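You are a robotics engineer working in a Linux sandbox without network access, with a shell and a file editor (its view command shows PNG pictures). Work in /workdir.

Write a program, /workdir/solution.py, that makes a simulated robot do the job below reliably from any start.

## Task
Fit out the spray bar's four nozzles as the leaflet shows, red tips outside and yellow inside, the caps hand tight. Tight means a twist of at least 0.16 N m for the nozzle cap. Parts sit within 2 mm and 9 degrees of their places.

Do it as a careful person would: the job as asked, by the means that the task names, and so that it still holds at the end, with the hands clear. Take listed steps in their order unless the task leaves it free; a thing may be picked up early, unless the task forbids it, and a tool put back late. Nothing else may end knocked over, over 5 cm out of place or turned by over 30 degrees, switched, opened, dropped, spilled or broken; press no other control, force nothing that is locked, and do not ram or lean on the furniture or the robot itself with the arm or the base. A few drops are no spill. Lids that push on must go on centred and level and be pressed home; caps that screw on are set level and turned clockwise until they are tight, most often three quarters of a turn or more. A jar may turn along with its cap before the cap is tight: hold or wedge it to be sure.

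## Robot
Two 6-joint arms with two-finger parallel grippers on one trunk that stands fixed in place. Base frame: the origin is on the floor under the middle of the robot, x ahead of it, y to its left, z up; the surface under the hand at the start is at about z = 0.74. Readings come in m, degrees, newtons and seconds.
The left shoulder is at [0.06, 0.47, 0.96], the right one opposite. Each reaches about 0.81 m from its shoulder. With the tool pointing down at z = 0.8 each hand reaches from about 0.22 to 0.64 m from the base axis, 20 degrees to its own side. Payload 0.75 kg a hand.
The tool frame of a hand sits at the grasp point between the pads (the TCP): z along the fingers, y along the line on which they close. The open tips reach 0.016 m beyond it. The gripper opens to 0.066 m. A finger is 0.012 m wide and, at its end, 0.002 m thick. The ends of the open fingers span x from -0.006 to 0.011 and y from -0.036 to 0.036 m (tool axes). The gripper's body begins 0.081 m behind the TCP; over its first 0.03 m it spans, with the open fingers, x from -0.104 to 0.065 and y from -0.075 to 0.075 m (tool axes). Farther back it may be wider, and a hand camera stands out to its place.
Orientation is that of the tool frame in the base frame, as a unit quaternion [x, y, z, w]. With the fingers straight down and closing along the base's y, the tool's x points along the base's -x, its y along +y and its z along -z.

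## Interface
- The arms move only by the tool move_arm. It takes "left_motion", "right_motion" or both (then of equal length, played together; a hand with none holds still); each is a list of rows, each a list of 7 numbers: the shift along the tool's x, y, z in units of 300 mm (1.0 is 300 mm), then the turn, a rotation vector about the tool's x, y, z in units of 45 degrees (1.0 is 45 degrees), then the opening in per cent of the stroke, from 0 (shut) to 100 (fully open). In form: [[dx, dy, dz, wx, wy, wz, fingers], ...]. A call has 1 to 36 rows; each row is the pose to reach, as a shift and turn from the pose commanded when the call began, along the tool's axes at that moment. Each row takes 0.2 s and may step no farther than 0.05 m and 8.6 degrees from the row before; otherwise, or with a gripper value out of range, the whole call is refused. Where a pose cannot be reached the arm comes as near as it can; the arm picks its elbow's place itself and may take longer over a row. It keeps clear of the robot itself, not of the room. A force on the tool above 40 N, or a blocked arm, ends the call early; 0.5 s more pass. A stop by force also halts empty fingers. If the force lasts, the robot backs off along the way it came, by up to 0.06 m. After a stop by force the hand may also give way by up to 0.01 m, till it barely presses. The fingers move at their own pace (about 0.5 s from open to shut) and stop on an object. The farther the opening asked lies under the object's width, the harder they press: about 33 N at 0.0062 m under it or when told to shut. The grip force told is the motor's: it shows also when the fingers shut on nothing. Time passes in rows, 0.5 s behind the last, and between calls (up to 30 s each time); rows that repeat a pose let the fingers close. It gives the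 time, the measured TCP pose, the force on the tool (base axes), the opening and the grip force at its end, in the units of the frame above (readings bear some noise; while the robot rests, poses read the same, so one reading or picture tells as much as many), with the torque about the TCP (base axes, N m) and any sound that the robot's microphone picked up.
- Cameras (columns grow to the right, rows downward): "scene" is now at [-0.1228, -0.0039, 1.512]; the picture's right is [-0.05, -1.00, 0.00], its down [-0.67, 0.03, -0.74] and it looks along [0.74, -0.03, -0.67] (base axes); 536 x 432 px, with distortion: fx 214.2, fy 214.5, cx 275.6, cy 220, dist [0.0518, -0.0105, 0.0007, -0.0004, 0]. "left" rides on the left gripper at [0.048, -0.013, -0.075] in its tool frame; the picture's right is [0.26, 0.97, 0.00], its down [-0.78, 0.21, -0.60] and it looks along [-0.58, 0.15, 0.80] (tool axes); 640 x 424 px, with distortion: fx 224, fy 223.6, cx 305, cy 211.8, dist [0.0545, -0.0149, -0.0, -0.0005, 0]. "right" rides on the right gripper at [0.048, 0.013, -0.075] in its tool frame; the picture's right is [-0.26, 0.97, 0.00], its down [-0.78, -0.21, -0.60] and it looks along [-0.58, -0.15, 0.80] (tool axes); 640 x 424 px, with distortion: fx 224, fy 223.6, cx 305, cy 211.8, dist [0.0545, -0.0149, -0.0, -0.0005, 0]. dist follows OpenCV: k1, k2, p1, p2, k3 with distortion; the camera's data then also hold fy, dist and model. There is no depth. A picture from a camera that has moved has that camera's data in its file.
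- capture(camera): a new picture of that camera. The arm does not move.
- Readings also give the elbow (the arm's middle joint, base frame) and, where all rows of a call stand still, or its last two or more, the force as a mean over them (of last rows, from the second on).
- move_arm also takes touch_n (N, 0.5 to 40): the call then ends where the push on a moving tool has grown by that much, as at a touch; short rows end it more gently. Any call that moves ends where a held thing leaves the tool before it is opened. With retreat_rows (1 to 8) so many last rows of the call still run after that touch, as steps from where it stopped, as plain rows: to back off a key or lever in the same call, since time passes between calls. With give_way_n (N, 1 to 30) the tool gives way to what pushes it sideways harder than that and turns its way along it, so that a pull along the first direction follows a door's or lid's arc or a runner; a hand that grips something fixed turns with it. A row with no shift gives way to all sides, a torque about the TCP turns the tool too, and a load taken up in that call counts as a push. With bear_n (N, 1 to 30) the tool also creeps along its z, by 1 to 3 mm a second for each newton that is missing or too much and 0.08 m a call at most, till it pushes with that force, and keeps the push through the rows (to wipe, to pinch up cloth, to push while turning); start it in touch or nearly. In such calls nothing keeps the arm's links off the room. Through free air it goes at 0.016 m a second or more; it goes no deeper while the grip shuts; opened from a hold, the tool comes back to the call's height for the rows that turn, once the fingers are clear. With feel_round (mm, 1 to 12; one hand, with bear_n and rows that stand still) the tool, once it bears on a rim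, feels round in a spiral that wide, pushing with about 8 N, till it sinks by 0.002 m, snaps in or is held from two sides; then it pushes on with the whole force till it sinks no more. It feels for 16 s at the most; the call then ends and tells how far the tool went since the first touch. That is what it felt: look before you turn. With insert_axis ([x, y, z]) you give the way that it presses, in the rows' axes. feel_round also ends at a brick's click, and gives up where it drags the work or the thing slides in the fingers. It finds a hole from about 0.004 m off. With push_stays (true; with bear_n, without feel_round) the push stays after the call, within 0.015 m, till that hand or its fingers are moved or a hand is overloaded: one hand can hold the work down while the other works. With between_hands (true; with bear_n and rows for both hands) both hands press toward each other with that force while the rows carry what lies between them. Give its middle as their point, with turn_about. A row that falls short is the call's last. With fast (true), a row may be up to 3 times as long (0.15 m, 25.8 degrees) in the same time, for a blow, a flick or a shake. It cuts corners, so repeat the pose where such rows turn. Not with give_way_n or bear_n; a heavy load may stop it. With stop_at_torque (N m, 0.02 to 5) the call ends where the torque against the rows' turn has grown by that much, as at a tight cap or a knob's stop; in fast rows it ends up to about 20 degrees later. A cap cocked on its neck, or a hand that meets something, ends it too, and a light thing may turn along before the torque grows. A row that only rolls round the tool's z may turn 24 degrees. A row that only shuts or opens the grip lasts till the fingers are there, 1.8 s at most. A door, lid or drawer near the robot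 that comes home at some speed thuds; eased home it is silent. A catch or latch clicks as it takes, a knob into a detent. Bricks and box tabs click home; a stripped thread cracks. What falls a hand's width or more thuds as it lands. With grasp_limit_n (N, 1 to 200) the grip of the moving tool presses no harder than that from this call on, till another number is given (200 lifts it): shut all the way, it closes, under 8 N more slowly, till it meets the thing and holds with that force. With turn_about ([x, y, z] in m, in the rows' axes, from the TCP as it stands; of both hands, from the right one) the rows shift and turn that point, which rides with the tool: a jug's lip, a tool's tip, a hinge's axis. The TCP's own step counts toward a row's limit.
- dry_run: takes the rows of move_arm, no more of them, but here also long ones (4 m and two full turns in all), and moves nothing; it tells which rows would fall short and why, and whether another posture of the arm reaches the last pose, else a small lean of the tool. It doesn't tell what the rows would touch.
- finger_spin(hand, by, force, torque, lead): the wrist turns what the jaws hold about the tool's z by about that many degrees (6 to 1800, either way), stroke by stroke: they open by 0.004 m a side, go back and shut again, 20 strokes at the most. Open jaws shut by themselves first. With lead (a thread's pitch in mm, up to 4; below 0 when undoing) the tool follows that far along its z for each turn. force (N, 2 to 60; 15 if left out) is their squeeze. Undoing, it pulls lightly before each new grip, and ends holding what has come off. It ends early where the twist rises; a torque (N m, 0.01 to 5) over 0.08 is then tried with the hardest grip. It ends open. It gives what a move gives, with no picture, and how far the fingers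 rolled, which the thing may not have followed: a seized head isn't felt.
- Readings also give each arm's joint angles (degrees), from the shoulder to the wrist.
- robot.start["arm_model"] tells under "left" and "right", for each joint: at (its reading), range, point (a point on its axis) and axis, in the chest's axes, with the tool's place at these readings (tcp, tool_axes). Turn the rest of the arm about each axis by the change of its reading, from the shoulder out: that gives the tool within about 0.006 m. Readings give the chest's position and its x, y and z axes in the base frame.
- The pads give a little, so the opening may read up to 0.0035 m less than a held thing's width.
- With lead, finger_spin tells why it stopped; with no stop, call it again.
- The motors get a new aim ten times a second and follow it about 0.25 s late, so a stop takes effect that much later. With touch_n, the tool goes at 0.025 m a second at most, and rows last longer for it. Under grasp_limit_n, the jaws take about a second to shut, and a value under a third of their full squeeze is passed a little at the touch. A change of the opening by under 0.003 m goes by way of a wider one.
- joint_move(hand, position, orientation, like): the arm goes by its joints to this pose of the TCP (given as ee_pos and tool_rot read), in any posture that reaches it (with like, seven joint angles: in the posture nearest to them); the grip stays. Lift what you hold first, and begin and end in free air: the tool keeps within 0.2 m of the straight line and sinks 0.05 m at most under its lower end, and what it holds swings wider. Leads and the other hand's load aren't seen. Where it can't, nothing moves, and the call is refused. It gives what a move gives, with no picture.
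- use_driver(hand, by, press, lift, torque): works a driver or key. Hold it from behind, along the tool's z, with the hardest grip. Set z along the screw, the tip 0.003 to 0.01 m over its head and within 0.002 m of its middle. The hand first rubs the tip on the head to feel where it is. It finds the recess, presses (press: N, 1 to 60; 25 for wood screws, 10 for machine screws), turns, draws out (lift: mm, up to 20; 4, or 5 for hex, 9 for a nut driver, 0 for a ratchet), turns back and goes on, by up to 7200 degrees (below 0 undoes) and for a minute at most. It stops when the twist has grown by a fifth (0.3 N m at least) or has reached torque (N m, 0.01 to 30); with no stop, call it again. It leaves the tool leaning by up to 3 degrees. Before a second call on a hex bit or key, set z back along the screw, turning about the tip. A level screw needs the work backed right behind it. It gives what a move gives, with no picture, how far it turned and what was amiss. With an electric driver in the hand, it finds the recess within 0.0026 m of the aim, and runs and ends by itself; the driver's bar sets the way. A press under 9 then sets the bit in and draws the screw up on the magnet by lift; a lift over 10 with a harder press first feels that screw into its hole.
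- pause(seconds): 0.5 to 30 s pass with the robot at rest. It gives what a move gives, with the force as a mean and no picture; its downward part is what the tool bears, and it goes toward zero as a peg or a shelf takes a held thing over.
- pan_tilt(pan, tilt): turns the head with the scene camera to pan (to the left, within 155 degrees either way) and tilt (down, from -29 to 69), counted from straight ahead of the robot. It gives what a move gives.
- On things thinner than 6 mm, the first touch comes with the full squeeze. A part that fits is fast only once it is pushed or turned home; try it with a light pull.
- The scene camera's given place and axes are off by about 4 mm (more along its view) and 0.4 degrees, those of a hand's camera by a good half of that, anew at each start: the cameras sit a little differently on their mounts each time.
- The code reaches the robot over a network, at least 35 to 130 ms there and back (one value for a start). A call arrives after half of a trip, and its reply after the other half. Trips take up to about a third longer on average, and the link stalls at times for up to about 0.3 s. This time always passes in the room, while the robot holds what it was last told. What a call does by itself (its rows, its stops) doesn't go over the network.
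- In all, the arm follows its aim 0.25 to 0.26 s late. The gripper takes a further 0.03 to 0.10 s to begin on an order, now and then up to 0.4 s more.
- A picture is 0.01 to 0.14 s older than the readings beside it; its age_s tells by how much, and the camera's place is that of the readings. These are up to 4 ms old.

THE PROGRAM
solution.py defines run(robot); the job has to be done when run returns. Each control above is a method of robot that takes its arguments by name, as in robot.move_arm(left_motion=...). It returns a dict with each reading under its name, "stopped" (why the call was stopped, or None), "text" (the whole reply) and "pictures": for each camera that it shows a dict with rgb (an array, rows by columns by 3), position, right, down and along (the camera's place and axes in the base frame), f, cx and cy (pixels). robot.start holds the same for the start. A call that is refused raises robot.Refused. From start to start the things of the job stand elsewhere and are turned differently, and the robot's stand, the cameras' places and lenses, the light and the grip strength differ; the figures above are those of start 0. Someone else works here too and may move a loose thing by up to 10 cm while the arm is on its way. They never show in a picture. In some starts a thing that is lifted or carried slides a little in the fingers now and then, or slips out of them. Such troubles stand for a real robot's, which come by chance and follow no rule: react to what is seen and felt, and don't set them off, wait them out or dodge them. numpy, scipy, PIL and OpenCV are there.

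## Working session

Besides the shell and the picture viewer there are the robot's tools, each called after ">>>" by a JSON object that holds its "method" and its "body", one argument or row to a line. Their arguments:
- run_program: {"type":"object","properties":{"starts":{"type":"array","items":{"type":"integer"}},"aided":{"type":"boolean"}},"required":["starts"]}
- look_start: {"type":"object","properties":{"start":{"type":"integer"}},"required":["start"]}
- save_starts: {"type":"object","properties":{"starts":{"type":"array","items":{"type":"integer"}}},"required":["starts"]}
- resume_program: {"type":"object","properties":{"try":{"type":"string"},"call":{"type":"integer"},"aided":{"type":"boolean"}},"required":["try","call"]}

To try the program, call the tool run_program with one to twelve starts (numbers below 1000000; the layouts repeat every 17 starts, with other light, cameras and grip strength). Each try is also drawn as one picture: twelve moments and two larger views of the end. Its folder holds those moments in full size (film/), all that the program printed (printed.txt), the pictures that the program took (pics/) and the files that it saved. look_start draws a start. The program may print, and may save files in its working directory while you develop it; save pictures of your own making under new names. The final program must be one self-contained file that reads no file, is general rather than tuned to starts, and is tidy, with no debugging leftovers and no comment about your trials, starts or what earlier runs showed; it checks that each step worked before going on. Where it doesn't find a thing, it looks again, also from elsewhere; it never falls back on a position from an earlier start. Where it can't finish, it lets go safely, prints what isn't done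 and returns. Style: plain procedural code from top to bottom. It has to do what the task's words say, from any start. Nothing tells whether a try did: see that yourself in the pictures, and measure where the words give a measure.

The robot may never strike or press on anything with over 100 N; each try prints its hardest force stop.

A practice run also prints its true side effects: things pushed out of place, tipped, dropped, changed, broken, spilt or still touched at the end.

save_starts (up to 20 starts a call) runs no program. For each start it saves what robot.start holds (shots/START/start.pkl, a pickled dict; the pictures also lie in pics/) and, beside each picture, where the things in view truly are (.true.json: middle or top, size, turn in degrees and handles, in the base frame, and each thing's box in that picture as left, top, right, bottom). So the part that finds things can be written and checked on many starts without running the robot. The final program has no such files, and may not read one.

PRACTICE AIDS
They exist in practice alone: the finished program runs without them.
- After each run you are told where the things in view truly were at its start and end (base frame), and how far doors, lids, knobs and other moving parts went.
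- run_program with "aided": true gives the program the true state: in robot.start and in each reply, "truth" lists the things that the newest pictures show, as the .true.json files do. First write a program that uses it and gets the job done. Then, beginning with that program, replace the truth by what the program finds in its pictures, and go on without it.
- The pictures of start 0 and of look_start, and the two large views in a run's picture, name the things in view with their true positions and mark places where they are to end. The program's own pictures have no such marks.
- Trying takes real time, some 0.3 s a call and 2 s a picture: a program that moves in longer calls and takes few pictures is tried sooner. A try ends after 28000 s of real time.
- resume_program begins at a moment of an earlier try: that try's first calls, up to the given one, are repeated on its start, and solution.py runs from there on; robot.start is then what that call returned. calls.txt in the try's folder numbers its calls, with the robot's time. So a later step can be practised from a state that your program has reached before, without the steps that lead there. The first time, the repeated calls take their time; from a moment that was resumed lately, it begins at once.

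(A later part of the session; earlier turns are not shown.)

```bash
cd /workdir && cat src/05_dev.py src/10_base.py src/40_motion.py
```

```text
import os, pickle, time  #dev
LOG = []  #dev
def note(*words):  #dev
    with np.printoptions(precision=2, suppress=True, linewidth=200):  #dev
        print(*[round(float(w), 2) if isinstance(w, (float, np.floating)) else w for w in words], flush=True, **({"file": open("notes.txt", "a")} if "/runs/" in os.getcwd() else {}))  #dev
def trace(world, arm, kind, reply, view=None, **more):  #dev
    world["calls"] = world.get("calls", 0) + 1  #dev
    world["time"] = reply.get("time", world.get("time"))  #dev
    entry = dict(kind=kind, call=world["calls"], hand=arm["hand"], reply={k: v for k, v in reply.items() if k != "pictures"}, **{k: np.copy(arm[k]) for k in ("q", "aim", "way", "width")}, **more)  #dev
    if view is not None:  #dev
        world["shots"] = view["n"] = entry["n"] = world.get("shots", 0) + 1  #dev
        entry["view"] = {k: v for k, v in view.items() if k not in ("smooth", "free")}  #dev
    LOG.append(entry)  #dev
    with open("log.pkl", "ab") as f: pickle.dump(entry, f)  #dev
def keep(world, name):  #dev
    pickle.dump({k: v for k, v in world.items() if k != "robot"}, open(name + ".pkl", "wb"))  #dev
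def true(near, radius=14):  #dev
    found = [t for t in LOG[-1]["reply"].get("truth", []) if "spray bar" not in t["name"] and length(np.array(t.get("centre", [9, 9])[:2]) * 1000 - near[:2]) < radius]  #dev
    return "T:" + ";".join("%s %d,%d,%d t%d y%d" % (t["name"].replace("nozzle ", "").replace("swirl ", "")[:3], *np.rint(np.array(t["centre"]) * 1000), t["tilt"], t["yaw"]) for t in found)  #dev
"""Fit out the spray bar: strainers, swirl cores, tips, then caps screwed hand tight.

Lengths are in mm, joint angles in radians, and poses are 4 x 4 matrices in the base frame.
"""
from itertools import product

import cv2
import numpy as np
from scipy.linalg import block_diag
from scipy.spatial import ConvexHull
from scipy.spatial.transform import Rotation

HANDS = ("left", "right")
SIDE = {"left": 1.0, "right": -1.0}
JOINTS = [0, 1, 3, 4, 5, 6]  # the third of the seven readings is no joint
X, Y, Z = np.eye(3)
STROKE = 66.0
FINGERTIP = np.array([3.4, 0.0, 16.0])  # middle of the fingers' ends, in the tool frame
UPPER_ARM, FOREARM, WRIST_TO_TOOL, ELBOW_SET = 305.8, 300.0, 200.0, 0.1958
TABLE_TOP = 740.0
DECK_FRONT, DECK_TOP = 189.0, 866.0  # the plate that carries the arms, with a margin


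# ---------------------------------------------------------------- geometry

def unit(v):
    return v / np.maximum(np.linalg.norm(v, axis=-1, keepdims=True), 1e-12)


def length(v):
    return float(np.linalg.norm(v))


def angle_between(a, b):
    return float(np.degrees(np.arccos(np.clip(unit(a) @ unit(b), -1, 1))))


def azimuth(v):
    return float(np.degrees(np.arctan2(v[1], v[0])))


def wrapped(degrees):
    return (degrees + 180) % 360 - 180


def rotation(vector):
    return cv2.Rodrigues(np.asarray(vector, float))[0]


def rotation_vector(matrix):
    return Rotation.from_matrix(matrix).as_rotvec()


def turn(axis, degrees):
    return rotation(np.radians(degrees) * axis)


def pose(position=(0, 0, 0), axes=None):
    result = np.eye(4)
    result[:3, 3] = position
    if axes is not None:
        result[:3, :3] = axes
    return result


def inverse(frame):
    return pose(-frame[:3, 3] @ frame[:3, :3], frame[:3, :3].T)


def apply(frame, points):
    return np.asarray(points) @ frame[:3, :3].T + frame[:3, 3]


def shifted(frame, shift):
    return pose(frame[:3, 3] + shift, frame[:3, :3])


def squared_up(matrix):
    u, _, vt = np.linalg.svd(matrix)
    return u @ vt


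# ---------------------------------------------------------------- kinematics

def forward(arm, q):
    """The tool's pose at these joint angles, and its Jacobian."""
    frame, points, axes = np.eye(4), [], []
    for axis, point, change in zip(arm["axes"], arm["points"], q - arm["at"]):
        points.append(apply(frame, point))
        axes.append(frame[:3, :3] @ axis)
        step = rotation(axis * change)
        frame = frame @ pose(point - step @ point, step)
    frame = frame @ arm["tool"]
    axes = np.array(axes)
    return frame, np.vstack([np.cross(axes, frame[:3, 3] - np.array(points)).T, axes.T])


def refine_joints(arm, tool, q):
    """The joint angles close to q that give this tool pose."""
    scale = np.array([1, 1, 1, 200, 200, 200])
    for _ in range(12):
        frame, jacobian = forward(arm, q)
        error = scale * np.r_[tool[:3, 3] - frame[:3, 3],
                              rotation_vector(tool[:3, :3] @ frame[:3, :3].T)]
        if length(error) < 0.01:
            break
        jacobian = jacobian * scale[:, None]
        q = q + np.linalg.solve(jacobian.T @ jacobian + 40 * np.eye(6), jacobian.T @ error)
    return q


def camera_pose(picture):
    axes = np.c_[picture["right"], picture["down"], picture["along"]]
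    return pose(1000 * np.array(picture["position"]), squared_up(axes))


def tool_pose(reply, hand):
    return pose(1000 * np.array(reply[hand + "_ee_pos"]),
                Rotation.from_quat(reply[hand + "_tool_rot"]).as_matrix())


def make_arm(start, hand):
    """An arm's geometry, the corrections to it that pictures will tell, and its state."""
    model = start["arm_model"][hand]
    chest = pose(1000 * np.array(start["chest position"]), np.array(start["chest axes"]).T)
    tool = chest @ pose(1000 * np.array(model["tcp"]), squared_up(np.array(model["tool_axes"]).T))
    at = np.radians(model["at"])[JOINTS]
    arm = {
        "hand": hand, "at": at, "tool": tool,
        "limits": np.radians(model["range"])[JOINTS],
        "points": apply(chest, 1000 * np.array(model["point"])[JOINTS]),
        "axes": unit(np.array(model["axis"])[JOINTS] @ chest[:3, :3].T),
        "camera": inverse(tool @ pose(FINGERTIP)) @ camera_pose(start["pictures"][hand]),
        "base": np.eye(4), "offsets": np.zeros(6), "end": pose(FINGERTIP),
        "q": at.copy(), "aim": tool_pose(start, hand), "way": np.zeros(6), "sag": 0.0,
        "width": 1000 * start[hand + "_grip_width"], "opening": STROKE, "load": None,
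        "aim_known": False, "missed": [],
    }
    arm["signs"] = np.sign(forward(arm, np.zeros(6))[1][3:].sum(axis=0))
    return arm


def grip_pose(arm, q=None):
    """Where the middle between the fingers' ends truly is, with the tool's axes."""
    q = arm["q"] if q is None else q
    return arm["base"] @ forward(arm, q + arm["offsets"])[0] @ arm["end"]


def true_camera(arm, q):
    return grip_pose(arm, q) @ arm["camera"]


def hand_axes(heading, lean):
    """Fingers down and closing level, the camera toward the heading, the tips leaning that way."""
    return turn(Z, heading) @ turn(Y, -lean) @ np.diag([1.0, -1.0, -1.0])


def bearing(arm, point):
    return azimuth(point - arm["points"][1])


def solve_joints(arm, grip):
    """The joint readings that put the fingers' ends at this pose, or None if out of reach."""
    tool = inverse(arm["base"]) @ grip @ inverse(arm["end"])
    wrist = apply(tool, -WRIST_TO_TOOL * Z) - arm["points"][1]
    cosine = (wrist @ wrist - UPPER_ARM ** 2 - FOREARM ** 2) / (2 * UPPER_ARM * FOREARM)
    if abs(cosine) > 0.99:
        return None
    bend, waist = np.arccos(cosine), np.arctan2(wrist[1], wrist[0])
    shoulder = (np.arctan2(length(wrist[:2]), wrist[2]) - ELBOW_SET
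                - np.arctan2(FOREARM * np.sin(bend), UPPER_ARM + FOREARM * cosine))
    rest = (rotation(waist * Z) @ rotation((shoulder + bend + ELBOW_SET) * Y)).T @ tool[:3, :3]
    q = np.array([waist, shoulder, bend + ELBOW_SET, np.arctan2(rest[1, 2], rest[0, 2]),
                  np.arccos(np.clip(rest[2, 2], -1, 1)), np.arctan2(rest[2, 1], -rest[2, 0])])
    return refine_joints(arm, tool, q * arm["signs"]) - arm["offsets"]


def ease(arm, q):
    """Degrees by which a posture keeps from joint limits, a straight elbow and a straight wrist."""
    if q is None:
        return -1.0
    corners = apply(forward(arm, q)[0], np.vstack(HAND_BODY) + FINGERTIP)
    if ((corners[:, 0] < DECK_FRONT) & (corners[:, 2] < DECK_TOP)).any():
        return -1.0
    return float(np.degrees(min((q - arm["limits"][:, 0]).min(), (arm["limits"][:, 1] - q).min(),
                                0.5 * (q[2] - 0.5), q[4] - 0.2, 2.6 - q[2])))


# ---------------------------------------------------------------- motion

CLEAR_HEIGHT = TABLE_TOP + 112
BOARD_TO_LEAFLET = 165.0


def take_readings(world, reply):
    for hand, arm in world["arms"].items():
        rough = np.radians(reply[hand + "_joint angles"])[JOINTS]
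        arm["q"] = refine_joints(arm, tool_pose(reply, hand), rough)
        arm["width"] = 1000 * reply[hand + "_grip_width"]


def between(start, end, shift_step, turn_step):
    """Evenly spaced poses that lead from one pose to another."""
    shift, swing = end[:3, 3] - start[:3, 3], rotation_vector(end[:3, :3] @ start[:3, :3].T)
    count = int(np.ceil(max(1, length(shift) / shift_step, length(swing) / turn_step)))
    return [pose(start[:3, 3] + part * shift, rotation(part * swing) @ start[:3, :3])
            for part in np.arange(1, count + 1) / count]


def send(world, arm, aims, opening, **options):
    """Command these tool poses, one after the other; tells whether the twist stopped the arm."""
    arm["opening"] = arm["opening"] if opening is None else float(opening)
    aims = [aim for ends in zip([arm["aim"], *aims], aims) for aim in between(*ends, 48, 0.145)]
    for first in range(0, len(aims), 36):
        batch = aims[first:first + 36]
        rows = [[*(step[:3, 3] / 300).round(8).tolist(),
                 *(np.degrees(rotation_vector(step[:3, :3])) / 45).round(8).tolist(),
                 100 * arm["opening"] / STROKE] for step in inverse(arm["aim"]) @ np.array(batch)]
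        reply = world["robot"].move_arm(**{arm["hand"] + "_motion": rows}, **options)
        take_readings(world, reply)
        arm["aim"] = batch[-1]
        trace(world, arm, "move", reply, options=options)  #dev
        hindrance = reply["stopped"] or next((key for key in reply if "out of reach" in key), None)
        if hindrance:
            note("HINDRANCE", hindrance, reply.get(hindrance))  #dev
            for each in world["arms"].values():
                each["way"], each["aim_known"] = np.zeros(6), False
                each["aim"] = forward(each, each["q"] + lag(each, each["q"]))[0]
            if "torque grew" in hindrance:
                return True
            raise RuntimeError(f"the robot reports: {hindrance}")
    return False


def set_fingers(world, arm, opening, **options):
    send(world, arm, [arm["aim"]], opening, **options)


def lag(arm, q):
    """A joint's aim less its angle, by friction and sag; it depends on the way it last turned."""
    reach = length((apply(forward(arm, q)[0], -WRIST_TO_TOOL * Z) - arm["points"][1])[:2])
    friction = np.array([0.12, 0.0018 * reach, 0.43, 0.17, 0.17, 0.17])
    return np.radians(arm["way"] * friction - [0, 0.33 + friction[1] + arm["sag"], 0.45, 0, 0.05, 0])


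def drive(world, arm, path, opening=None, sinking=False, **options):
    """Take the arm through these joint angles, each aim leading by the joint's lag."""
    if any(q is None for q in path):
        raise RuntimeError(f"a pose is out of the {arm['hand']} arm's reach")
    aims = []
    for previous, q in zip([arm["q"], *path], path):
        arm["way"] = np.clip(0.7 * arm["way"] + 1500 * (q - previous), -1, 1)
        arm["way"][1] = 1 if sinking else arm["way"][1]
        aims.append(forward(arm, q + lag(arm, q))[0])
    return send(world, arm, aims, opening, **options)


def steering(arm, point):
    """Turns of the shoulder and the wrist that shift a point of the hand by 1 mm along each axis."""
    tool, jacobian = forward(arm, arm["q"] + arm["offsets"])
    lever = apply(tool @ arm["end"], point) - tool[:3, 3]
    rows = np.vstack([jacobian[:3] + np.cross(jacobian[3:].T, lever).T, jacobian[5]])
    turns = np.zeros((6, 3))
    turns[[1, 3, 4, 5]] = np.linalg.inv(rows[:, [1, 3, 4, 5]])[:, :3]
    return turns.T


def nudge(world, arm, point, shifts):
    """Take a point of the hand through small shifts. The shoulder, which sticks, never rises."""
    turns = steering(arm, point)
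    steps = np.asarray(shifts) @ turns
    steps -= np.outer(np.minimum(steps[:, 1], 0) / turns[2, 1], turns[2])
    drive(world, arm, list(arm["q"] + steps), sinking=steps[-1, 1] > 0.0003)


def straight_path(arm, start, end, pace):
    """Joint angles along the straight way between two poses of the fingers' ends."""
    path = [solve_joints(arm, grip) for grip in between(start, end, pace, 0.08)]
    return [q for q in path if q is not None] or [arm["q"]]


def glide(world, arm, grip, opening=None, pace=15.0):
    drive(world, arm, straight_path(arm, grip_pose(arm), grip, pace), opening)


def kept_clear(world, arm, q):
    """The posture q, with the hand moved over the bar and the deck, and in front of the leaflet."""
    wall = np.inf if world["board"] is None else world["board"][0, 3] + BOARD_TO_LEAFLET
    for _ in range(2):
        corners = apply(grip_pose(arm, q), np.vstack([np.zeros(3), *HAND_BODY]))
        floor = np.where(corners[:, 0] < DECK_FRONT + 25, DECK_TOP + 25, CLEAR_HEIGHT)
        shift = min(0, wall - corners[:, 0].max()) * X + max(0, (floor - corners[:, 2]).max()) * Z
        rows = forward(arm, q)[1][:3, :3]
        q = q + np.r_[np.linalg.solve(rows.T @ rows + 900 * np.eye(3), rows.T @ shift), 0, 0, 0]
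    return q


def raised(grip):
    return shifted(grip, max(0.0, CLEAR_HEIGHT - grip[2, 3]) * Z)


def reset_aim(world, arm):
    """Rise into free air, and give the arm an aim that is known exactly."""
    if grip_pose(arm)[2, 3] < CLEAR_HEIGHT:
        glide(world, arm, shifted(raised(grip_pose(arm)), 10 * Z))
    aim = forward(arm, arm["q"] + lag(arm, arm["q"]))[0]
    reply = world["robot"].joint_move(
        hand=arm["hand"], position=(aim[:3, 3] / 1000).tolist(),
        orientation=Rotation.from_matrix(aim[:3, :3]).as_quat().tolist(),
        like=np.degrees(np.insert(arm["q"], 2, 0.0)).tolist())
    arm["aim"], arm["aim_known"] = aim, True
    before = grip_pose(arm)  #dev
    take_readings(world, reply)
    trace(world, arm, "joint", reply); note("reset", arm["hand"], (grip_pose(arm) - before)[:3, 3])  #dev


def travel(world, arm, grip, opening=None):
    """Go up, over everything on the board, and straight down to this pose."""
    if solve_joints(arm, grip) is None:
        raise RuntimeError(f"a pose is out of the {arm['hand']} arm's reach")
    if not arm["aim_known"]:
        reset_aim(world, arm)
    here, arm["sag"] = grip_pose(arm), 0.0
    rise = straight_path(arm, here, raised(here), 20)
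    descent = straight_path(arm, grip, raised(grip), 20)[::-1]
    change = descent[0] - rise[-1]
    ways = [kept_clear(world, arm, rise[-1] + part * change) for part in np.linspace(0, 1, 13)]
    steps = [inverse(forward(arm, a)[0]) @ forward(arm, b)[0] for a, b in zip(ways, ways[1:])]
    rows = np.cumsum([0] + [max(length(step[:3, 3]) / 28, length(rotation_vector(step[:3, :3])) / 0.09)
                            for step in steps])
    marks = np.linspace(0, rows[-1], int(rows[-1]) + 2)[1:-1]
    over = np.transpose([np.interp(marks, rows, joint) for joint in np.transpose(ways)])
    drive(world, arm, [*rise, *over, *descent, solve_joints(arm, grip)], opening)


def settle(world, arm, goal, point=np.zeros(3), tolerance=1.0):
    """Bring a point of the hand down to the goal in small steps; gives the error that is left."""
    for tries_left in range(5, -1, -1):
        error = goal - apply(grip_pose(arm), point)
        if arm["way"][1] > 0.95:
            lead = refine_joints(arm, arm["aim"], arm["q"]) - arm["q"] - lag(arm, arm["q"])
            arm["sag"] = np.clip(arm["sag"] - np.degrees(lead[1]), -0.4, 0.5)
        if not tries_left or (length(error[:2]) < tolerance and error[2] > -1):
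            world["settles"] = 5 - tries_left  #dev
            return error
        overshoot = np.clip(0.7 - 0.15 * error[2], 0.7, 2.3)
        count = 1 + int(length(error) / 3)
        nudge(world, arm, point, np.outer(np.arange(1, count + 1) / count, error + overshoot * Z))


def park(world, arm):
    """Go to the arm's own side, out of the other arm's way."""
    place = pose((330, 480 * SIDE[arm["hand"]], 960), hand_axes(180, 0))
    if length((grip_pose(arm) - place)[:3, 3]) > 40:
        travel(world, arm, place)


def make_way(world, arm):
    for other in world["arms"].values():
        if other is not arm:
            park(world, other)
```

```bash
cd /workdir && cat src/80_handling.py
```

```text
# ---------------------------------------------------------------- handling

SEATS = {"strainer": -25.0, "core": -9.0, "red": 2.5, "yellow": 2.5, "cap": -1.0}  # over the neck's top
SQUEEZE = {"strainer": 10, "core": 30, "red": 15, "yellow": 15, "cap": 20}


def refit_part(world, view, part):
    """Bring a loose part's pose up to date from a close picture."""
    kind, place = part["kind"], part["place"]
    guesses, spread = [place], [2, 2, 0.3, 0.02, 0.02, 0.05]
    base = place[2, 3] - depth_below(kind, place[:3, :3])
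    floor = TABLE_TOP + BOARD_THICK * (base > TABLE_TOP + BOARD_THICK / 2)
    if is_level(part) and abs(base - floor) < 5:
        guesses = resting_poses(kind, np.r_[place[:2, 3], floor], [180 * (tilt_of(place) > 90)])
        spread = [3, 3, 0, 0, 0, 0.2]
    part["place"], score = best_fit([view], PARTS[kind], guesses, spread, (9, 5, 3, 2),
                                    board_screen(world))
    note("  refit", view["n"], score, part["place"][:3, 3] - place[:3, 3])  #dev
    if score < LEAST_SCORE:
        raise RuntimeError(f"a {kind} is not where it was")


def in_hand(arm, view):
    """The pose of the held part in the fingers, from a picture and its last known pose there."""
    kind, held = arm["load"]
    views = [{**view, "camera": arm["camera"]}]
    spread, reaches = [1.5, 0.3, 1.5, 0.03, 0.1, 0.1], (7, 4, 3, 2)
    guesses = [held @ pose(axes=turn(Z, yaw)) for yaw in (0, 20, 40)]
    found, score = best_fit(views, PARTS[kind], guesses, spread, reaches)
    if score < 0.6:
        guesses = [pose(held[:3, 3] + (x, 0, z), turn(Y, tilt) @ held[:3, :3])
                   for x in (-5, 0, 5) for z in (-4, 4) for tilt in (-50, -25, 0, 25, 50)]
        other = best_fit(views, PARTS[kind], guesses, spread, reaches)
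        found, score = other if other[1] > score + 0.12 else (found, score)
    note("  in hand", view["n"], score, (found - held)[:3, 3], "turn", np.degrees(np.cross(held[:3, 2], found[:3, 2]))[1], true((grip_pose(arm) @ held)[:3, 3]))  #dev
    line_of_sight = unit(found[:3, 3] - arm["camera"][:3, 3])
    doubtful = np.clip((found - held)[:3, 3] @ line_of_sight, -1.5, 1.5)
    return shifted(found, -doubtful * line_of_sight)


def come_again(world, arm, grip):
    """Rise, and come down to just over this pose."""
    drive(world, arm, [solve_joints(arm, shifted(grip, height * Z))
                       for height in (3, 9, 15, 18, 18.5, 15, 11, 8, 6)])


def pick(world, arm, part, grasp):
    """Take a part and lift it. A core is so low that the height of the grasp has to be exact."""
    kind, leeway = part["kind"], 1.1 if part["kind"] == "core" else 2.2
    arm["missed"].append(grasp_on(part, grasp))
    make_way(world, arm)
    travel(world, arm, shifted(grasp_on(part, grasp), 26 * Z), open_width(kind) + 6)
    view = sight(world, arm)
    refit_part(world, view, part)
    glide(world, arm, shifted(view["to_arm"] @ grasp_on(part, grasp), 8 * Z), open_width(kind), 4)
    for _ in range(5):
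        view = sight(world, arm)
        refit_part(world, view, part)
        grip = view["to_arm"] @ grasp_on(part, grasp)
        was = true(part["place"][:3, 3])  #dev
        error = settle(world, arm, grip[:3, 3], tolerance=1.3)
        note("  pick", arm["hand"], kind, np.round(grasp), "err", error, world["settles"], was)  #dev
        if length(error[:2]) < leeway + 0.7 and abs(error[2]) < leeway:
            break
        come_again(world, arm, grip)
        leeway += 0.1
    else:
        raise RuntimeError(f"the fingers did not get down to a {kind}")
    set_fingers(world, arm, 0, grasp_limit_n=SQUEEZE[kind] if is_level(part) else 12)
    note("  closed", arm["width"])  #dev
    if not 6 < arm["width"] < 2 * RADII[kind] + 2.5:
        raise RuntimeError(f"the fingers missed a {kind}")
    held = inverse(grip_pose(arm)) @ view["to_arm"] @ part["place"]
    world["parts"] = [other for other in world["parts"] if other is not part]
    arm["missed"].pop()
    squaring = rotation(np.cross(held[:3, 2], unit(held[:3, 2] * (1, 0, 1))))
    arm["load"] = kind, pose(held[:3, 3] * (1, 0, 1), squaring @ held[:3, :3])
    glide(world, arm, shifted(grip, 26 * Z), pace=7)


def set_down(world, arm, wanted, taker=None, leans=()):
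    """Put the held part on a free spot of the board."""
    kind, held = arm["load"]
    grip, part = plan_release(world, arm, kind, held, wanted, taker, leans)
    travel(world, arm, shifted(grip, 12 * Z))
    view = sight(world, arm)
    place = grip @ in_hand(arm, view)
    gap = place[2, 3] - depth_below(kind, place[:3, :3]) - ground(world, place[:3, 3])
    grip = view["to_arm"] @ shifted(grip, np.clip(-gap, 0, 4) * Z)
    error = settle(world, arm, grip[:3, 3], tolerance=3)
    part["place"][:2, 3] = place[:2, 3] - error[:2]
    set_fingers(world, arm, open_width(kind))
    arm["load"] = None
    world["parts"].append(part)
    note("  set down", part["place"][:3, 3], "tilt", tilt_of(place), "gap", gap, error)  #dev
    glide(world, arm, shifted(grip, 26 * Z), pace=5)


def neck_in(world, view, index):
    """The middle of a neck's top, as this picture shows it."""
    world["bar"] = fit_pose([view], BAR, world["bar"], [0.5, 0.5, 0, 0, 0, 0.002], (4, 3, 2))[0]
    place, match = fit_pose([view], NECK, world["bar"] @ NECKS[index], [0.3, 0.3, 0, 0, 0, 0], (3, 2))
    note("  neck", view["n"], view["fit"][0], "bar", on_board(world, world["bar"][:3, 3])[:2], "local", place[:2, 3] - neck_top(world, index)[:2], share_seen(match), share_seen(match_edges(view, BAR, world["bar"], 2)))  #dev
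    if share_seen(match_edges(view, BAR, world["bar"], 2)) < 0.15:
        raise RuntimeError("the bar is not where it was")
    return place[:3, 3]


def hide_load(arm, view, held):
    kind = arm["load"][0]
    pixels = project(view["lens"], apply(inverse(arm["camera"]) @ held, PARTS[kind]["rows"][:, 0]))
    hull = cv2.convexHull(np.rint(pixels).astype(np.int32))
    cv2.fillConvexPoly(view["free"], hull, 0)
    cv2.polylines(view["free"], [hull], True, 0, 7)


def hover(world, arm, index):
    """Hold the part just over a neck; gives the neck's top and the part's foot in the fingers."""
    kind, held = arm["load"]
    lean = np.degrees(np.arctan2(held[0, 2], -held[2, 2])) + SLANT[kind]
    room, heading = neck_heading(world, arm, index, lean)
    if room < 1:
        return None, None
    axes, foot = hand_axes(heading, lean), apply(held, -half_height(kind) * Z)
    travel(world, arm, pose(neck_top(world, index) + 20 * Z - axes @ foot, axes))
    for height in (9, 3.5):
        view = sight(world, arm)
        held = in_hand(arm, view)
        if angle_between(held[:3, 2], arm["load"][1][:3, 2]) > 12:
            arm["load"] = kind, held
            return None, None
        hide_load(arm, view, held)
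        top = apply(view["to_arm"], neck_in(world, view, index))
        foot = apply(held, -half_height(kind) * Z)
        error = settle(world, arm, top + height * Z, foot, height / 3.5)
        note("   top", top, "foot", foot, "err", error, world["settles"])  #dev
    arm["load"] = kind, held
    return top, foot


def lower_in(world, arm, kind, top, foot):
    """Lower the held part, circling lightly if it meets the rim; tells whether it went in.

    A slanted part dips its front edge into the bore first, and then slides ahead till it drops.
    """
    ahead = unit(grip_pose(arm)[:3, 2] * (1, 1, 0))
    axes = np.array([ahead, np.cross(Z, ahead), Z])
    depth = half_height(kind) - SEATS[kind]
    if kind in ("strainer", "core"):
        depth = lowest_corner(grip_pose(arm)) - apply(grip_pose(arm), foot)[2]
    slide = -0.11 * SLANT[kind]
    for radius, slack in ((0, 1.8), (1.0, 2.3), (1.8, 2.8)):
        if radius:
            way = [(*offset, -depth - 2) for offset in [*circle(radius, 8)] * 2 + [(0, 0)] * 2]
        else:
            way = np.linspace((-slide, 0, 1.5), (slide, 0, -depth - 1), 7 + int(depth / 2))
        nudge(world, arm, foot, top - apply(grip_pose(arm), foot) + way @ axes)
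        left = apply(grip_pose(arm), foot)[2] - top[2] + depth
        note("  down", kind, radius, axes @ (apply(grip_pose(arm), foot) - top), "left", left, look(world, arm)["n"], true(top))  #dev
        if left < slack + (kind == "strainer"):
            return True
    return False


def insert(world, arm, index):
    """Bring the held part into or onto a neck, and let go of it once it has gone in."""
    kind = arm["load"][0]
    for _ in range(3):
        top, foot = hover(world, arm, index)
        if top is None:
            break
        above = shifted(grip_pose(arm), 8 * Z)
        if lower_in(world, arm, kind, top, foot):
            set_fingers(world, arm, arm["width"] + 5)
            arm["load"] = None
            note("  open", look(world, arm)["n"], true(top))  #dev
            glide(world, arm, above, 45, pace=5)
            return True
        glide(world, arm, above, pace=4)
    return False


def nearest_arm(world, point):
    return min(world["arms"].values(), key=lambda arm: length(point - arm["points"][1]))


def press_level(world, part, index):
    """Free a core that is wedged in a neck: press its high side down with the shut fingers."""
    arm, corner = nearest_arm(world, neck_top(world, index)), FINGER_END[1]
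    axes = hand_axes(neck_heading(world, arm, index, 28)[1], 28)
    travel(world, arm, pose(neck_top(world, index) + 26 * Z - axes @ corner, axes), 40)
    view = sight(world, arm)
    spot = apply(view["to_arm"], neck_in(world, view, index))
    spot -= 3.5 * unit(part["place"][:3, 2] * (1, 1, 0))
    set_fingers(world, arm, 0, grasp_limit_n=10)
    settle(world, arm, spot + 11 * Z, corner)
    nudge(world, arm, corner, spot - apply(grip_pose(arm), corner) + np.outer(range(9, -6, -1), Z))
    note("  press", apply(grip_pose(arm), corner) - spot, LOG[-1]["reply"][arm["hand"] + "_wrist_force"], azimuth(part["place"][:3, 2]), look(world, arm)["n"], true(spot))  #dev
    glide(world, arm, shifted(grip_pose(arm), 22 * Z), pace=4)


def judge_seat(views, neck, kind):
    """The part of this kind that the pictures show on a neck, seated or not, if there is one."""
    walls = [(NECK_WALL, neck @ pose(axes=turn(Z, side))) for side in range(0, 360, 45)]
    guesses = [neck @ pose((SEATS[kind] - 2.5 * (kind == "cap")) * Z, turn(Z, yaw))
               for yaw in range(0, 60, 10)]
    right = best_fit(views, PARTS[kind], guesses, [0.5, 0.5, 1.5, 0, 0, 0.2], (5, 4, 3, 2), walls)
    if kind == "core":
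        guesses = resting_poses(kind, neck[:3, 3] - 4 * Z, (0, 30))
    else:
        guesses = [shifted(guess, slip * guess[:3, 2] * (1, 1, 0)) for slip in (0, 4)
                   for depth in (0, (half_height(kind) - SEATS[kind]) / 2)
                   for guess in resting_poses(kind, neck[:3, 3] - depth * Z, (0, 30, 70))]
    wrong = best_fit(views, PARTS[kind], guesses, [2, 2, 2, 0.2, 0.2, 0.2], (7, 4, 3, 2), walls)
    note("  on neck", views[0]["n"], kind, right[1], (right[0] - neck)[:3, 3] - SEATS[kind] * Z, "other", wrong[1], (wrong[0] - neck)[:3, 3] - SEATS[kind] * Z, tilt_of(wrong[0]), true(neck[:3, 3]))  #dev
    seated = wrong[1] < right[1] + (0.12 if right[1] > 0.58 else 0.04)
    part = make_part(kind, *(right if seated else wrong))
    part.update(seated=seated, floor=neck[2, 3], sunk=neck[2, 3] + SEATS[kind] - part["place"][2, 3])
    is_there = part["score"] > 0.5 if seated else part["score"] > 0.56 and part["sunk"] < 0
    return part if is_there else None


def part_on_neck(world, kind, index):
    """Look at a neck from above and aslant, and judge what is on it."""
    arm, views = nearest_arm(world, neck_top(world, index)), []
    heading = neck_heading(world, arm, index, 32)[1]
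    make_way(world, arm)
    for back in (0, 70):
        point = neck_top(world, index) - back * turn(Z, heading) @ X
        travel(world, arm, raised(pose(point, hand_axes(heading, 32))), 50)
        views.append({**sight(world, arm), "play": 1.2})
    return judge_seat(views, world["bar"] @ NECKS[index], kind)
```

```bash
cd /workdir && cat src/85_screwing.py src/90_job.py
```

```text
# ---------------------------------------------------------------- screwing a cap on

THREAD_DEPTH, THREAD_TURN = 5.0, 1080.0


def screw_pose(centre, heading, lean):
    return pose(centre + 2.5 * Z, hand_axes(heading, lean)) @ pose(3.5 * Z)


def heading_of(arm):
    return azimuth(np.cross(Z, grip_pose(arm)[:3, 1]))


def plan_strokes(arm, centre):
    """The swing to either side, and the lean, of the longest stroke around a cap."""
    choices, middle = [(0, 0)], bearing(arm, centre) + 180
    for lean in (-25, -32, -38):
        for swing in range(10, 61, 5):
            ends = [screw_pose(centre, middle + side, lean) for side in (-swing, 0, swing + 6)]
            if min(reach_ease(arm, end) for end in ends) > 3:
                choices.append((swing, lean))
    return max(choices)


def stroke(world, arm, centre, middle, swing, lean):
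    """Swing back, grip the cap and turn it clockwise; tells whether the twist stopped the hand."""
    centre = centre - THREAD_DEPTH * min(world["turned"] / THREAD_TURN, 1) * Z
    back = [(side, 3) for side in np.arange(wrapped(heading_of(arm) - middle), swing + 6, 6)]
    back += [(swing + side, side / 2) for side in (6, 4, 2, 0)]
    forth = [(side, 0) for side in np.arange(swing - 5, -swing - 1, -5)]
    back, forth = ([solve_joints(arm, screw_pose(centre + lift * Z, middle + side, lean))
                    for side, lift in way] for way in (back, forth))
    drive(world, arm, back)
    set_fingers(world, arm, 0, grasp_limit_n=25 if world["stops"] == 0 else 200)
    if abs(arm["width"] - 2 * RADII["cap"]) > 5:
        raise RuntimeError("the fingers missed a cap")
    first = heading_of(arm)
    e0 = (grip_pose(arm) - screw_pose(centre, first, lean))[:3, 3]  #dev
    stopped = drive(world, arm, forth, stop_at_torque=0.25)
    world["turned"] += wrapped(first - heading_of(arm))
    reply = LOG[-1]["reply"]; note("   stroke", arm["hand"], swing, lean, round(world["turned"]), e0, (grip_pose(arm) - screw_pose(centre, heading_of(arm), lean))[:3, 3], arm["width"], reply[arm["hand"] + "_ft_torque"][2], reply[arm["hand"] + "_wrist_force"], reply[arm["hand"] + "_grasp_force"])  #dev
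    set_fingers(world, arm, 46)
    return stopped


def screw_on(world, index):
    """Turn a cap, stroke by stroke, till the twist stops the hand; gives the angle.

    The leaning hand swings around the cap's axis, and follows the cap down its thread.
    """
    top, before = neck_top(world, index), world["turned"]
    arm = max(world["arms"].values(),
              key=lambda arm: (plan_strokes(arm, top), arm is nearest_arm(world, top)))
    (swing, lean), middle = plan_strokes(arm, top), bearing(arm, top) + 180
    make_way(world, arm)
    travel(world, arm, screw_pose(top + 21 * Z, middle + swing + 6, lean), 50)
    view = sight(world, arm)
    centre = apply(view["to_arm"], neck_in(world, view, index)) + SEATS["cap"] * Z
    glide(world, arm, screw_pose(centre + 3 * Z, middle + swing + 6, lean), 46, pace=5)
    while world["turned"] < before + 1.3 * THREAD_TURN:
        if stroke(world, arm, centre, middle, swing, lean):
            world["stops"] += 1
            break
    glide(world, arm, shifted(grip_pose(arm), 22 * Z), pace=5)
    return world["turned"] - before


# ---------------------------------------------------------------- the job

STEPS = [(kind, index) for kinds in (["strainer"] * 4, ["core"] * 4, ["red", "yellow", "yellow", "red"],
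                                     ["cap"] * 4) for index, kind in enumerate(kinds)]


def choose_part(world, kind, count):
    """The leftmost of the likeliest loose parts of a kind, as the necks are served from the left."""
    parts = [part for part in world["parts"] if part["kind"] == kind and part["score"] > LEAST_SCORE]
    if not parts:
        raise RuntimeError(f"no loose {kind} was found")
    parts.sort(key=lambda part: 0.001 * max(beyond_board(world, part["place"][:3, 3]), 70) - part["score"])
    return max(parts[:count], key=lambda part: part["place"][1, 3])


def best_grasp(world, part, leans, shifts=(0,)):
    """The best arm, with the merit of its grasp and the grasp, given the leans for each hand."""
    plans = {hand: plan_grasp(world, arm, part, leans[hand], shifts)
             for hand, arm in world["arms"].items()}
    hand = max(HANDS, key=plans.get)
    return world["arms"][hand], *plans[hand]


def restand(world, part, index):
    """Move a part that can't be fitted as it is: more upright, and nearer to the neck's arm."""
    upright = tilt_of(part["place"]) <= 20
    leans = (-15, 8, 30) if upright else (-45, -38, -28, -15, 8, 22, 33, 40)
    arm, value, grasp = best_grasp(world, part, dict.fromkeys(HANDS, leans), (-3, 0, 3))
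    note("  indirect", value)  #dev
    if value == -np.inf:
        raise RuntimeError(f"a {part['kind']} is out of reach")
    pick(world, arm, part, grasp)
    taker = nearest_arm(world, neck_top(world, index))
    wanted = world["board"][:3, 3] * (1, 0, 1) + (-90, 110 * SIDE[arm["hand"]] * (taker is arm), 0)
    set_down(world, arm, wanted, taker, fitting_leans(world, taker, part["kind"], index))


def bring_part(world, kind, index, count):
    """Put a loose part on a neck, or else bring it a step nearer to that."""
    part = choose_part(world, kind, count)
    centre = part["place"][:3, 3]
    if not part["inspected"] and (tilt_of(part["place"]) > 20 or -3 < beyond_board(world, centre) < 13):
        return inspect(world, nearest_arm(world, centre), part)
    leans = {hand: fitting_leans(world, arm, kind, index) * (tilt_of(part["place"]) <= 20)
             for hand, arm in world["arms"].items()}
    arm, value, grasp = best_grasp(world, part, leans)
    note("  direct", value)  #dev
    if value < 4:
        return restand(world, part, index)
    pick(world, arm, part, grasp)
    world["neck_visited"] = True
    if not insert(world, arm, index):
        set_down(world, arm, centre)


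def check_neck(world, kind, index):
    """Tell whether a part sits as it should; if not, take it off again or screw it on further."""
    part = part_on_neck(world, kind, index)
    if kind == "core" and part is not None:
        world["doubts"] += 1
        if world["doubts"] % 4 and not part["seated"] or world["doubts"] == 1 and part["score"] < 0.66:
            press_level(world, part, index)
            return False
    if part is None or not part["seated"]:
        world.update(neck_visited=part is not None, turned=0.0, stops=0)
        if part is not None:
            restand(world, part, index)
        return False
    if kind != "cap":
        return True
    progress = (part["sunk"] / THREAD_DEPTH + min(world["turned"] / THREAD_TURN, 1)) / 2
    seems_tight = world["stops"] > 0 and progress > 0.6
    return screw_on(world, index) < 130 and seems_tight


def clear_hands(world):
    """Put down what is still held, and open the fingers."""
    for arm in world["arms"].values():
        if arm["load"]:
            set_fingers(world, arm, 0)
        if arm["load"] and arm["width"] > 6:
            set_down(world, arm, grip_pose(arm)[:3, 3])
        elif arm["opening"] == 0:
            set_fingers(world, arm, arm["width"] + 12)
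        arm["load"] = None


def do_step(world, kind, index, count):
    """Work on a neck till its next part sits; after a mishap the table is looked over anew."""
    world.update(neck_visited=False, turned=0.0, stops=0, doubts=0)
    for _ in range(16):
        try:
            if not world["surveyed"]:
                clear_hands(world)
                take_stock(world)
                world["surveyed"] = True
                keep(world, "t%d" % world["done"]); note("call", world["calls"])  #dev
            if not world["neck_visited"]:
                bring_part(world, kind, index, count)
            if world["neck_visited"] and check_neck(world, kind, index):
                return True
        except (RuntimeError, world["robot"].Refused) as trouble:
            print(f"Looking again, as {trouble}.")
            note("TROUBLE", trouble); world["troubles"] = world.get("troubles", 0) + 1  #dev
            if world["troubles"] > world.get("patience", 7): return False  #dev
            world["surveyed"] = False
    return False


def work(world):
    for number, (kind, index) in enumerate(STEPS):
        if number < world["done"] or number >= world.get("until", 99): continue  #dev
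        note("STEP", number, kind, index, "call", world["calls"], "time", world.get("time")); keep(world, "s%d" % number)  #dev
        if not do_step(world, kind, index, sum(other == kind for other, _ in STEPS[number:])):
            return
        world["done"] += 1


def withdraw(world):
    """Put down what is held, and take both hands away from the work."""
    for _ in range(3):
        try:
            clear_hands(world)
            return make_way(world, None)
        except (RuntimeError, world["robot"].Refused) as trouble:
            print(f"The hands are not yet clear, as {trouble}.")


def run(robot):
    world = {"robot": robot, "arms": {hand: make_arm(robot.start, hand) for hand in HANDS},
             "board": None, "parts": [], "surveyed": False, "done": 0}
    world["calls"] = 0  #dev
    world.update(globals().get("EXTRA", {}))  #dev
    work(world)
    withdraw(world)
    for kind, index in STEPS[world["done"]:]:
        print(f"Not done: the {kind} of nozzle {index + 1} from the left.")
    if world["done"] == len(STEPS):
        print("All four nozzles are fitted out, and their caps are tight.")
```

```bash
cd /workdir && cat src/70_planning.py src/60_finding.py
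```

```text
# ---------------------------------------------------------------- planning grasps

# Over a part's middle: where the fingers end if it stands, and where they pinch it if it lies.
GRIP_END = {"strainer": 8.0, "core": 1.1, "red": 0.0, "yellow": 0.0, "cap": -1.0}
PINCH = {"strainer": 10.0, "core": 1.5, "red": 1.5, "yellow": 1.5, "cap": 3.0}
SLANT = {"strainer": 0, "core": -8, "red": -8, "yellow": -8, "cap": 0}  # as it enters a neck
TOPPLE = {"strainer": 9, "core": 35, "red": 28, "yellow": 28, "cap": 35}  # it rights itself from here
LEAN_RANGE = (-45, 40)


def hand_pieces(width):
    return [on_finger(FINGER, width, side) for side in (-1, 1)] + HAND_BODY


def headroom(world, arm, grip, width):
    """How far the hand keeps from the ground, the things beside the board, and the robot."""
    corners = apply(grip, np.vstack(hand_pieces(width)))
    away = np.linalg.norm(corners - grip[:3, 3], axis=1)
    ahead, beside, _ = on_board(world, corners).T
    floor = ground(world, corners, -2.0)
    floor[(np.abs(beside) > BOARD_HALF[1] + 90) & (away > 70) & (ahead > -BOARD_HALF[0])] += 30
    floor[corners[:, 0] < DECK_FRONT] = DECK_TOP
    floor[ahead > BOARD_TO_LEAFLET] = 1200
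    from_shoulder = np.linalg.norm((corners - arm["points"][1])[:, :2], axis=1).min()
    return min((corners[:, 2] - floor - 0.04 * np.maximum(away - 25, 0)).min(), from_shoulder - 150)


def obstacles(world, point, but=None):
    """Points on the edges of all that stands near this point."""
    things = [(BOARD, world["board"])]
    things += [(PARTS[part["kind"]], part["place"]) for part in world["parts"] if part is not but]
    points = np.vstack([apply(place, solid["rows"][:, 0])
                        for model, place in things for solid in model["solids"]])
    return points[np.linalg.norm(points - point, axis=1) < 220]


def clearance(grip, width, points):
    """How far the hand keeps from these points, less a margin that grows toward the wrist."""
    points = apply(inverse(grip), points)
    margin = 0.04 * np.maximum(np.linalg.norm(points, axis=1) - 25, 0)
    planes = [ConvexHull(piece).equations for piece in hand_pieces(width)]
    return min(((points @ plane[:, :3].T + plane[:, 3]).max(axis=1) - margin).min(initial=50.0)
               for plane in planes)


def reach_ease(arm, grip):
    """The ease of a pose and of the way straight down to it."""
    return min(ease(arm, solve_joints(arm, end)) for end in (grip, raised(grip)))


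def merit(world, arm, grip, width, points):
    """How good a pose is to take or leave a part in; minus infinity if it can't be taken."""
    if headroom(world, arm, grip, width) < 0.5 or (easy := reach_ease(arm, grip)) < 3:
        return -np.inf
    room = clearance(grip, width, points)
    return 0.3 * min(easy, 15) + 1.5 * min(room, 5) + 8 * min(room - 2, 0)


def is_level(part):
    return not 20 < tilt_of(part["place"]) < 160


def lowest_corner(grip):
    return apply(grip, FINGER_END)[:, 2].min()


def grasp_on(part, grasp):
    """The pose in which the fingers' ends pinch the end of the part that is toward the hand.

    A grasp is the hand's heading and lean, and by how much it keeps ahead of the part's middle.
    """
    (heading, lean, ahead), place, kind = grasp, part["place"], part["kind"]
    axes, middle = hand_axes(heading, lean), place[:3, 3] + ahead * turn(Z, heading) @ X
    if is_level(part):
        grip = pose(middle + GRIP_END[kind] * Z, axes) @ pose(np.clip(lean / 4, -5.4, 5.4) * X)
    else:
        toward_hand = -np.sign(place[:3, 2] @ axes[:, 2]) * place[:3, 2]
        grip = pose(middle + PINCH[kind] * toward_hand, axes) @ pose(3.5 * Z)
    floor = max(part["floor"], place[2, 3] - depth_below(kind, place[:3, :3]))
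    return shifted(grip, max(0.0, floor + 1.3 - lowest_corner(grip)) * Z)


def lean_to_stand(part, heading, lean):
    """The hand's lean at which the part, once taken like this, is upright."""
    axis = part["place"][:3, 2] @ turn(Z, heading)
    return wrapped(lean - np.degrees(np.arctan2(-axis[0], axis[2])))


def open_width(kind):
    return 2 * RADII[kind] + 13


def plan_grasp(world, arm, part, leans, shifts=(0,)):
    """The best grasp with one of these leans and shifts, and its merit."""
    place, kind, choices = part["place"], part["kind"], [(-np.inf, ())]
    points = obstacles(world, place[:3, 3], part)
    headings = range(0, 360, 15) if is_level(part) else azimuth(place[:3, 2]) + np.r_[0:360:7.5]
    for heading, lean, ahead in product(headings, leans, shifts):
        skew = abs(90 - angle_between(turn(Z, heading) @ Y, place[:3, 2]))
        if skew > (7 if kind == "strainer" and not is_level(part) else 24):
            continue
        upright = lean_to_stand(part, heading, lean)
        beyond = abs(upright - np.clip(upright, *LEAN_RANGE))
        grip = grasp_on(part, (heading, lean, ahead))
        misses = sum(length((grip - other) / (1, 1, 1, 20)) < 1 for other in arm["missed"])
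        cost = (0.15 * skew + 0.06 * abs(lean - 32) + 0.7 * abs(ahead) + 4 * misses
                + 0.15 * beyond + 3 * (beyond > TOPPLE[kind]))
        choices.append((merit(world, arm, grip, open_width(kind), points) - cost,
                        (heading, lean, ahead)))
    return max(choices)


def neck_top(world, index):
    return (world["bar"] @ NECKS[index])[:3, 3]


def neck_heading(world, arm, index, lean):
    """The ease and heading of the best posture over a neck, with the camera on top."""
    top = neck_top(world, index)
    headings = bearing(arm, top) + np.array([-35, -25, -15, 15, 25, 35])
    return max((reach_ease(arm, pose(top + 3 * Z, hand_axes(heading, lean)) @ pose(2 * X)), heading)
               for heading in headings)


def fitting_leans(world, arm, kind, index):
    """The leans with which this arm may take an upright part so as to fit it on this neck."""
    return [lean for lean in (24, 32, 37, 41)
            if neck_heading(world, arm, index, lean + SLANT[kind])[0] > 3]


def free_spots(world, wanted):
    """Points on the front of the board, those with most room and near the wanted one first."""
    cells = np.mgrid[-120:11:13, -285:286:15, 0:1].reshape(3, -1).T
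    points = apply(world["board"], cells)
    points = points[np.argsort(np.linalg.norm(points - wanted, axis=1))[:150]]
    others = obstacles(world, points[0])[:, :2]
    value = [min(np.linalg.norm(others - point[:2], axis=1).min(), 45) - 0.08 * length(point - wanted)
             for point in points]
    return points[np.argsort(value)[::-1]]


def plan_release(world, arm, kind, held, wanted, taker=None, leans=()):
    """Where to set a held part down: upright if the hand can lean so far, else on its side.

    A part that ends upright is put where the taker, if there is one, can take it with these leans.
    """
    upright = np.degrees(np.arctan2(held[0, 2], -held[2, 2]))
    lean = np.clip(upright, *LEAN_RANGE)
    stands = abs(upright - lean) < TOPPLE[kind]
    if not stands:
        lean = np.clip(upright - 90 * np.sign(upright), *LEAN_RANGE)
    for spot in free_spots(world, wanted)[:40]:
        points, choices = obstacles(world, spot), []
        for swing in range(0, 360, 20) if stands else (-100, -80, 80, 100):
            axes = hand_axes(bearing(arm, spot) + swing, lean)
            place = pose(spot + depth_below(kind, axes @ held[:3, :3]) * Z, axes @ held[:3, :3])
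            grip = place @ inverse(held)
            grip = shifted(grip, max(0.0, spot[2] + 1 - lowest_corner(grip)) * Z)
            choices.append((merit(world, arm, grip, open_width(kind), points), grip, place))
        value, grip, place = max(choices, key=lambda choice: choice[0])
        part = make_part(kind, pose(spot + half_height(kind) * Z) if stands else place, 1.0)
        if value > 6 and not (stands and taker and plan_grasp(world, taker, part, leans)[0] < 6):
            return grip, part
    raise RuntimeError(f"there is no room to set a {kind} down")


# ---------------------------------------------------------------- finding the parts

CELL = 1.5
LEAST_SCORE = 0.33  # share of a part's outline that has to show

# What marks a part in a map from above: the map's height over the ground, a mix of its colours,
# the size of the spot, the radius at which the spot has ended, and its least strength.
CUES = [
    (("red",), 6, (1, -1.3, 0.3), 2.5, 13, 0.15),
    (("blue",), 6, (-0.5, -0.5, 1), 2.5, 13, 0.15),
    (("yellow", "core"), 6, (0.3, 0.7, -1), 2.5, 13, 0.1),
    (("cap",), 6, (0.3, -1.3, 1), 6, 23, 0.015),
    (("strainer",), 24, (-0.33, -0.33, -0.33), 1, 5.5, 0.15),
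    (("strainer",), 6, (0.53, -0.53, 1), 2.5, 16, 0.12),
    (("strainer",), 6, (1, -1, 0), 2.5, 16, 0.035),
]


def on_board(world, points):
    return apply(inverse(world["board"]), points)


def beyond_board(world, points):
    return (np.abs(on_board(world, points)[..., :2]) - BOARD_HALF).max(axis=-1)


def ground(world, points, margin=0.0):
    """The height of the board or the table under these points."""
    return TABLE_TOP + BOARD_THICK * (beyond_board(world, points) < margin)


def board_screen(world):
    return [(BOARD["solids"][0], world["board"])]


def depth_below(kind, axes):
    """How far a part that is turned like this reaches down from its middle."""
    return -(PARTS[kind]["rows"][:, 0] @ axes[2]).min()


def gap_under(world, kind, place):
    """How far a part in this pose keeps from the table and the board."""
    points = apply(place, PARTS[kind]["rows"][:, 0])
    heights = points[:, 2] - TABLE_TOP
    return np.minimum(heights, np.maximum(heights - BOARD_THICK, beyond_board(world, points))).min()


def half_height(kind):
    return depth_below(kind, np.eye(3))


def tilt_of(place):
    return angle_between(place[:3, 2], Z)


def colour_map(views, grid):
    """The mean logarithmic colour that the pictures show at these points, and how many do."""
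    total, weights, counts = 0.0, 1e-6, 0
    for view in views:
        pixels, rays = pixels_of(view, grid), grid - view["camera"][:3, 3]
        distance = np.linalg.norm(rays, axis=-1)
        seen = is_free(view, pixels) & (rays[..., 2] < -0.6 * distance)
        weight = (seen * (200 / distance) ** 3)[..., None]
        total = total + weight * np.log(15.0 + sample(view["smooth"], pixels))
        weights, counts = weights + weight, counts + seen
    return (total / weights).astype(np.float32), counts


def spots(values, size, radius, least):
    """The cells that stand out from nearly all of a ring around them, strongest first."""
    cells = np.stack(np.indices(values.shape)[::-1], axis=-1)
    fine = cv2.GaussianBlur(values, (0, 0), min(size, 2) / CELL)
    around = np.sort([sample(fine, cells + offset) for offset in circle(radius / CELL, 12)], axis=0)
    strength = cv2.GaussianBlur(values, (0, 0), size / CELL) - around[-3]
    strength = cv2.GaussianBlur(strength, (0, 0), 0.5 * size / CELL)
    peaks = np.argwhere((strength == cv2.dilate(strength, np.ones((13, 13)))) & (strength > least))
    return sorted(map(tuple, peaks), key=lambda peak: -strength[peak])


def resting_poses(kind, point, tilts):
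    """Ways in which a part may stand, lean or lie on this point."""
    turns = [turn(Z, side) @ turn(Y, tilt) @ turn(Z, 30 * (side >= 180))
             for tilt in tilts for side in (range(0, 360, 30) if tilt % 180 else (0, 20, 40))]
    return [pose(point + depth_below(kind, axes) * Z, axes) for axes in turns]


def nearest_views(views, point, count):
    seeing = [view for view in views if is_free(view, pixels_of(view, point))]
    return sorted(seeing, key=lambda view: length(view["camera"][:3, 3] - point))[:count]


def make_part(kind, place, score):
    if kind == "core" and place[2, 2] < 0:  # a core is the same either way up
        place = place @ pose(axes=turn(X, 180))
    return {"kind": kind, "place": place, "score": score, "inspected": False, "floor": 0.0}


def identify(world, views, kinds, point):
    """The part of one of these kinds that best explains what the pictures show on this point.

    Unless it may lean on the board's edge, a part most likely stands level. A core's outline
    fits a yellow tip better than the other way round, so the tip is given a lead.
    """
    fits, may_lean = [], -3 < beyond_board(world, point) < 20
    for kind in kinds:
        for tilts, play, favour in (((0, 180), 0.0, 0.01 if may_lean else 0.12), ((40, 90, 140), 0.2, 0)):
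            ends = (-8, 0, 8) if play and kind == "strainer" else (0,)
            guesses = [guess @ pose(end * Z) for guess in resting_poses(kind, point, tilts)
                       for end in ends if not end or abs(guess[2, 2]) < 0.1]
            spread = [3, 3, 2 if play else 0.15, play, play, 0.2]
            place, score = best_fit(views, PARTS[kind], guesses, spread, (6, 4, 3, 2),
                                    board_screen(world))
            score -= 0.04 * max(0.0, abs(gap_under(world, kind, place)) - 1.5)
            fits.append((score + favour + 0.06 * (kind == "yellow"), make_part(kind, place, score)))
    return max(fits, key=lambda fit: fit[0])[1]


def best_score_at(parts, point):
    return max((part["score"] for part in parts
                if length((part["place"][:3, 3] - point)[:2]) < RADII[part["kind"]] + 4), default=0)


def find_parts(world, views):
    """The loose parts that the pictures show."""
    cells = np.stack(np.mgrid[-205:170:CELL, -600:560:CELL], axis=-1)
    grid = apply(world["board"], np.dstack([cells, np.zeros(cells.shape[:2])]))
    grid[..., 2] = ground(world, grid, 1.0)
    maps = {height: colour_map(views, grid + height * Z) for height in (6, 24)}
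    covered = cv2.erode(np.uint8(maps[6][1] >= 2), np.ones((11, 11))) > 0
    for x, y, halves in ((0, 0, (10, 150)), (22, 0, (36, 15)), *[(*n[:2, 3], (18, 18)) for n in NECKS]):
        covered &= (np.abs(cells - BAR_ON_BOARD[:2, 3] - (x, y)) > halves).any(axis=-1)
    for holder in HOLDERS:
        covered &= np.linalg.norm(cells - holder[:2, 3], axis=-1) > 11
    parts = []
    for kinds, height, mix, size, edge, least in CUES:
        for cell in spots(maps[height][0] @ np.float32(mix), size, edge, least):
            if covered[cell] and best_score_at(parts, grid[cell]) < 0.55:
                parts.append(identify(world, nearest_views(views, grid[cell] + 6 * Z, 6), kinds,
                                      grid[cell]))
    return [part for part in parts
            if part["score"] >= max(LEAST_SCORE + 0.1, best_score_at(parts, part["place"][:3, 3]))]


def take_stock(world):
    """Look the table over with both hands: calibrate the arms, find the board and the parts."""
    make_way(world, None)
    world["board"], views = find_board(world), []
    for arm in world["arms"].values():
        own = survey(world, arm)
        calibrate_fingers(arm, own)
        views += own
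    calibrate_arms(world, views)
    for view in views:
        place_camera(world, view)
    world["parts"] = find_parts(world, views)
    note("parts", *["%s %.2f t%d" % (p["kind"][:3], p["score"], tilt_of(p["place"])) for p in world["parts"]])  #dev


def views_around(world, arm, point, heading):
    """Close, slanting pictures of a point from the sides that the arm can reach."""
    views = []
    for side in heading + np.arange(0, 360, 90):
        for lean in (-15, 0, 15, 30):
            axes = hand_axes(side, lean)
            line_of_sight = axes @ unit(np.array([-0.3, 0.0, 1.0]))
            eye = point + line_of_sight * (point[2] - CLEAR_HEIGHT - 80) / -line_of_sight[2]
            grip = pose(eye - axes @ arm["camera"][:3, 3], axes)
            grip[2, 3] = max(grip[2, 3], CLEAR_HEIGHT)
            if ease(arm, solve_joints(arm, grip)) > 4 and headroom(world, arm, grip, STROKE) > 0:
                travel(world, arm, grip, STROKE)
                views.append(sight(world, arm))
                break
    return views


def inspect(world, arm, part):
    """Find from close by how a part stands or lies."""
    centre = part["place"][:3, 3]
    make_way(world, arm)
    views = views_around(world, arm, centre, azimuth(part["place"][:3, 2]) + 20)
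    if len(views) > 1:
        part.update(identify(world, views, [part["kind"]], np.r_[centre[:2], ground(world, centre)]))
    part["inspected"] = True
    note("  inspect", part["kind"], [v["n"] for v in views], part["score"], part["place"][:3, 3], "tilt", tilt_of(part["place"]), azimuth(part["place"][:3, 2]), true(centre))  #dev
```

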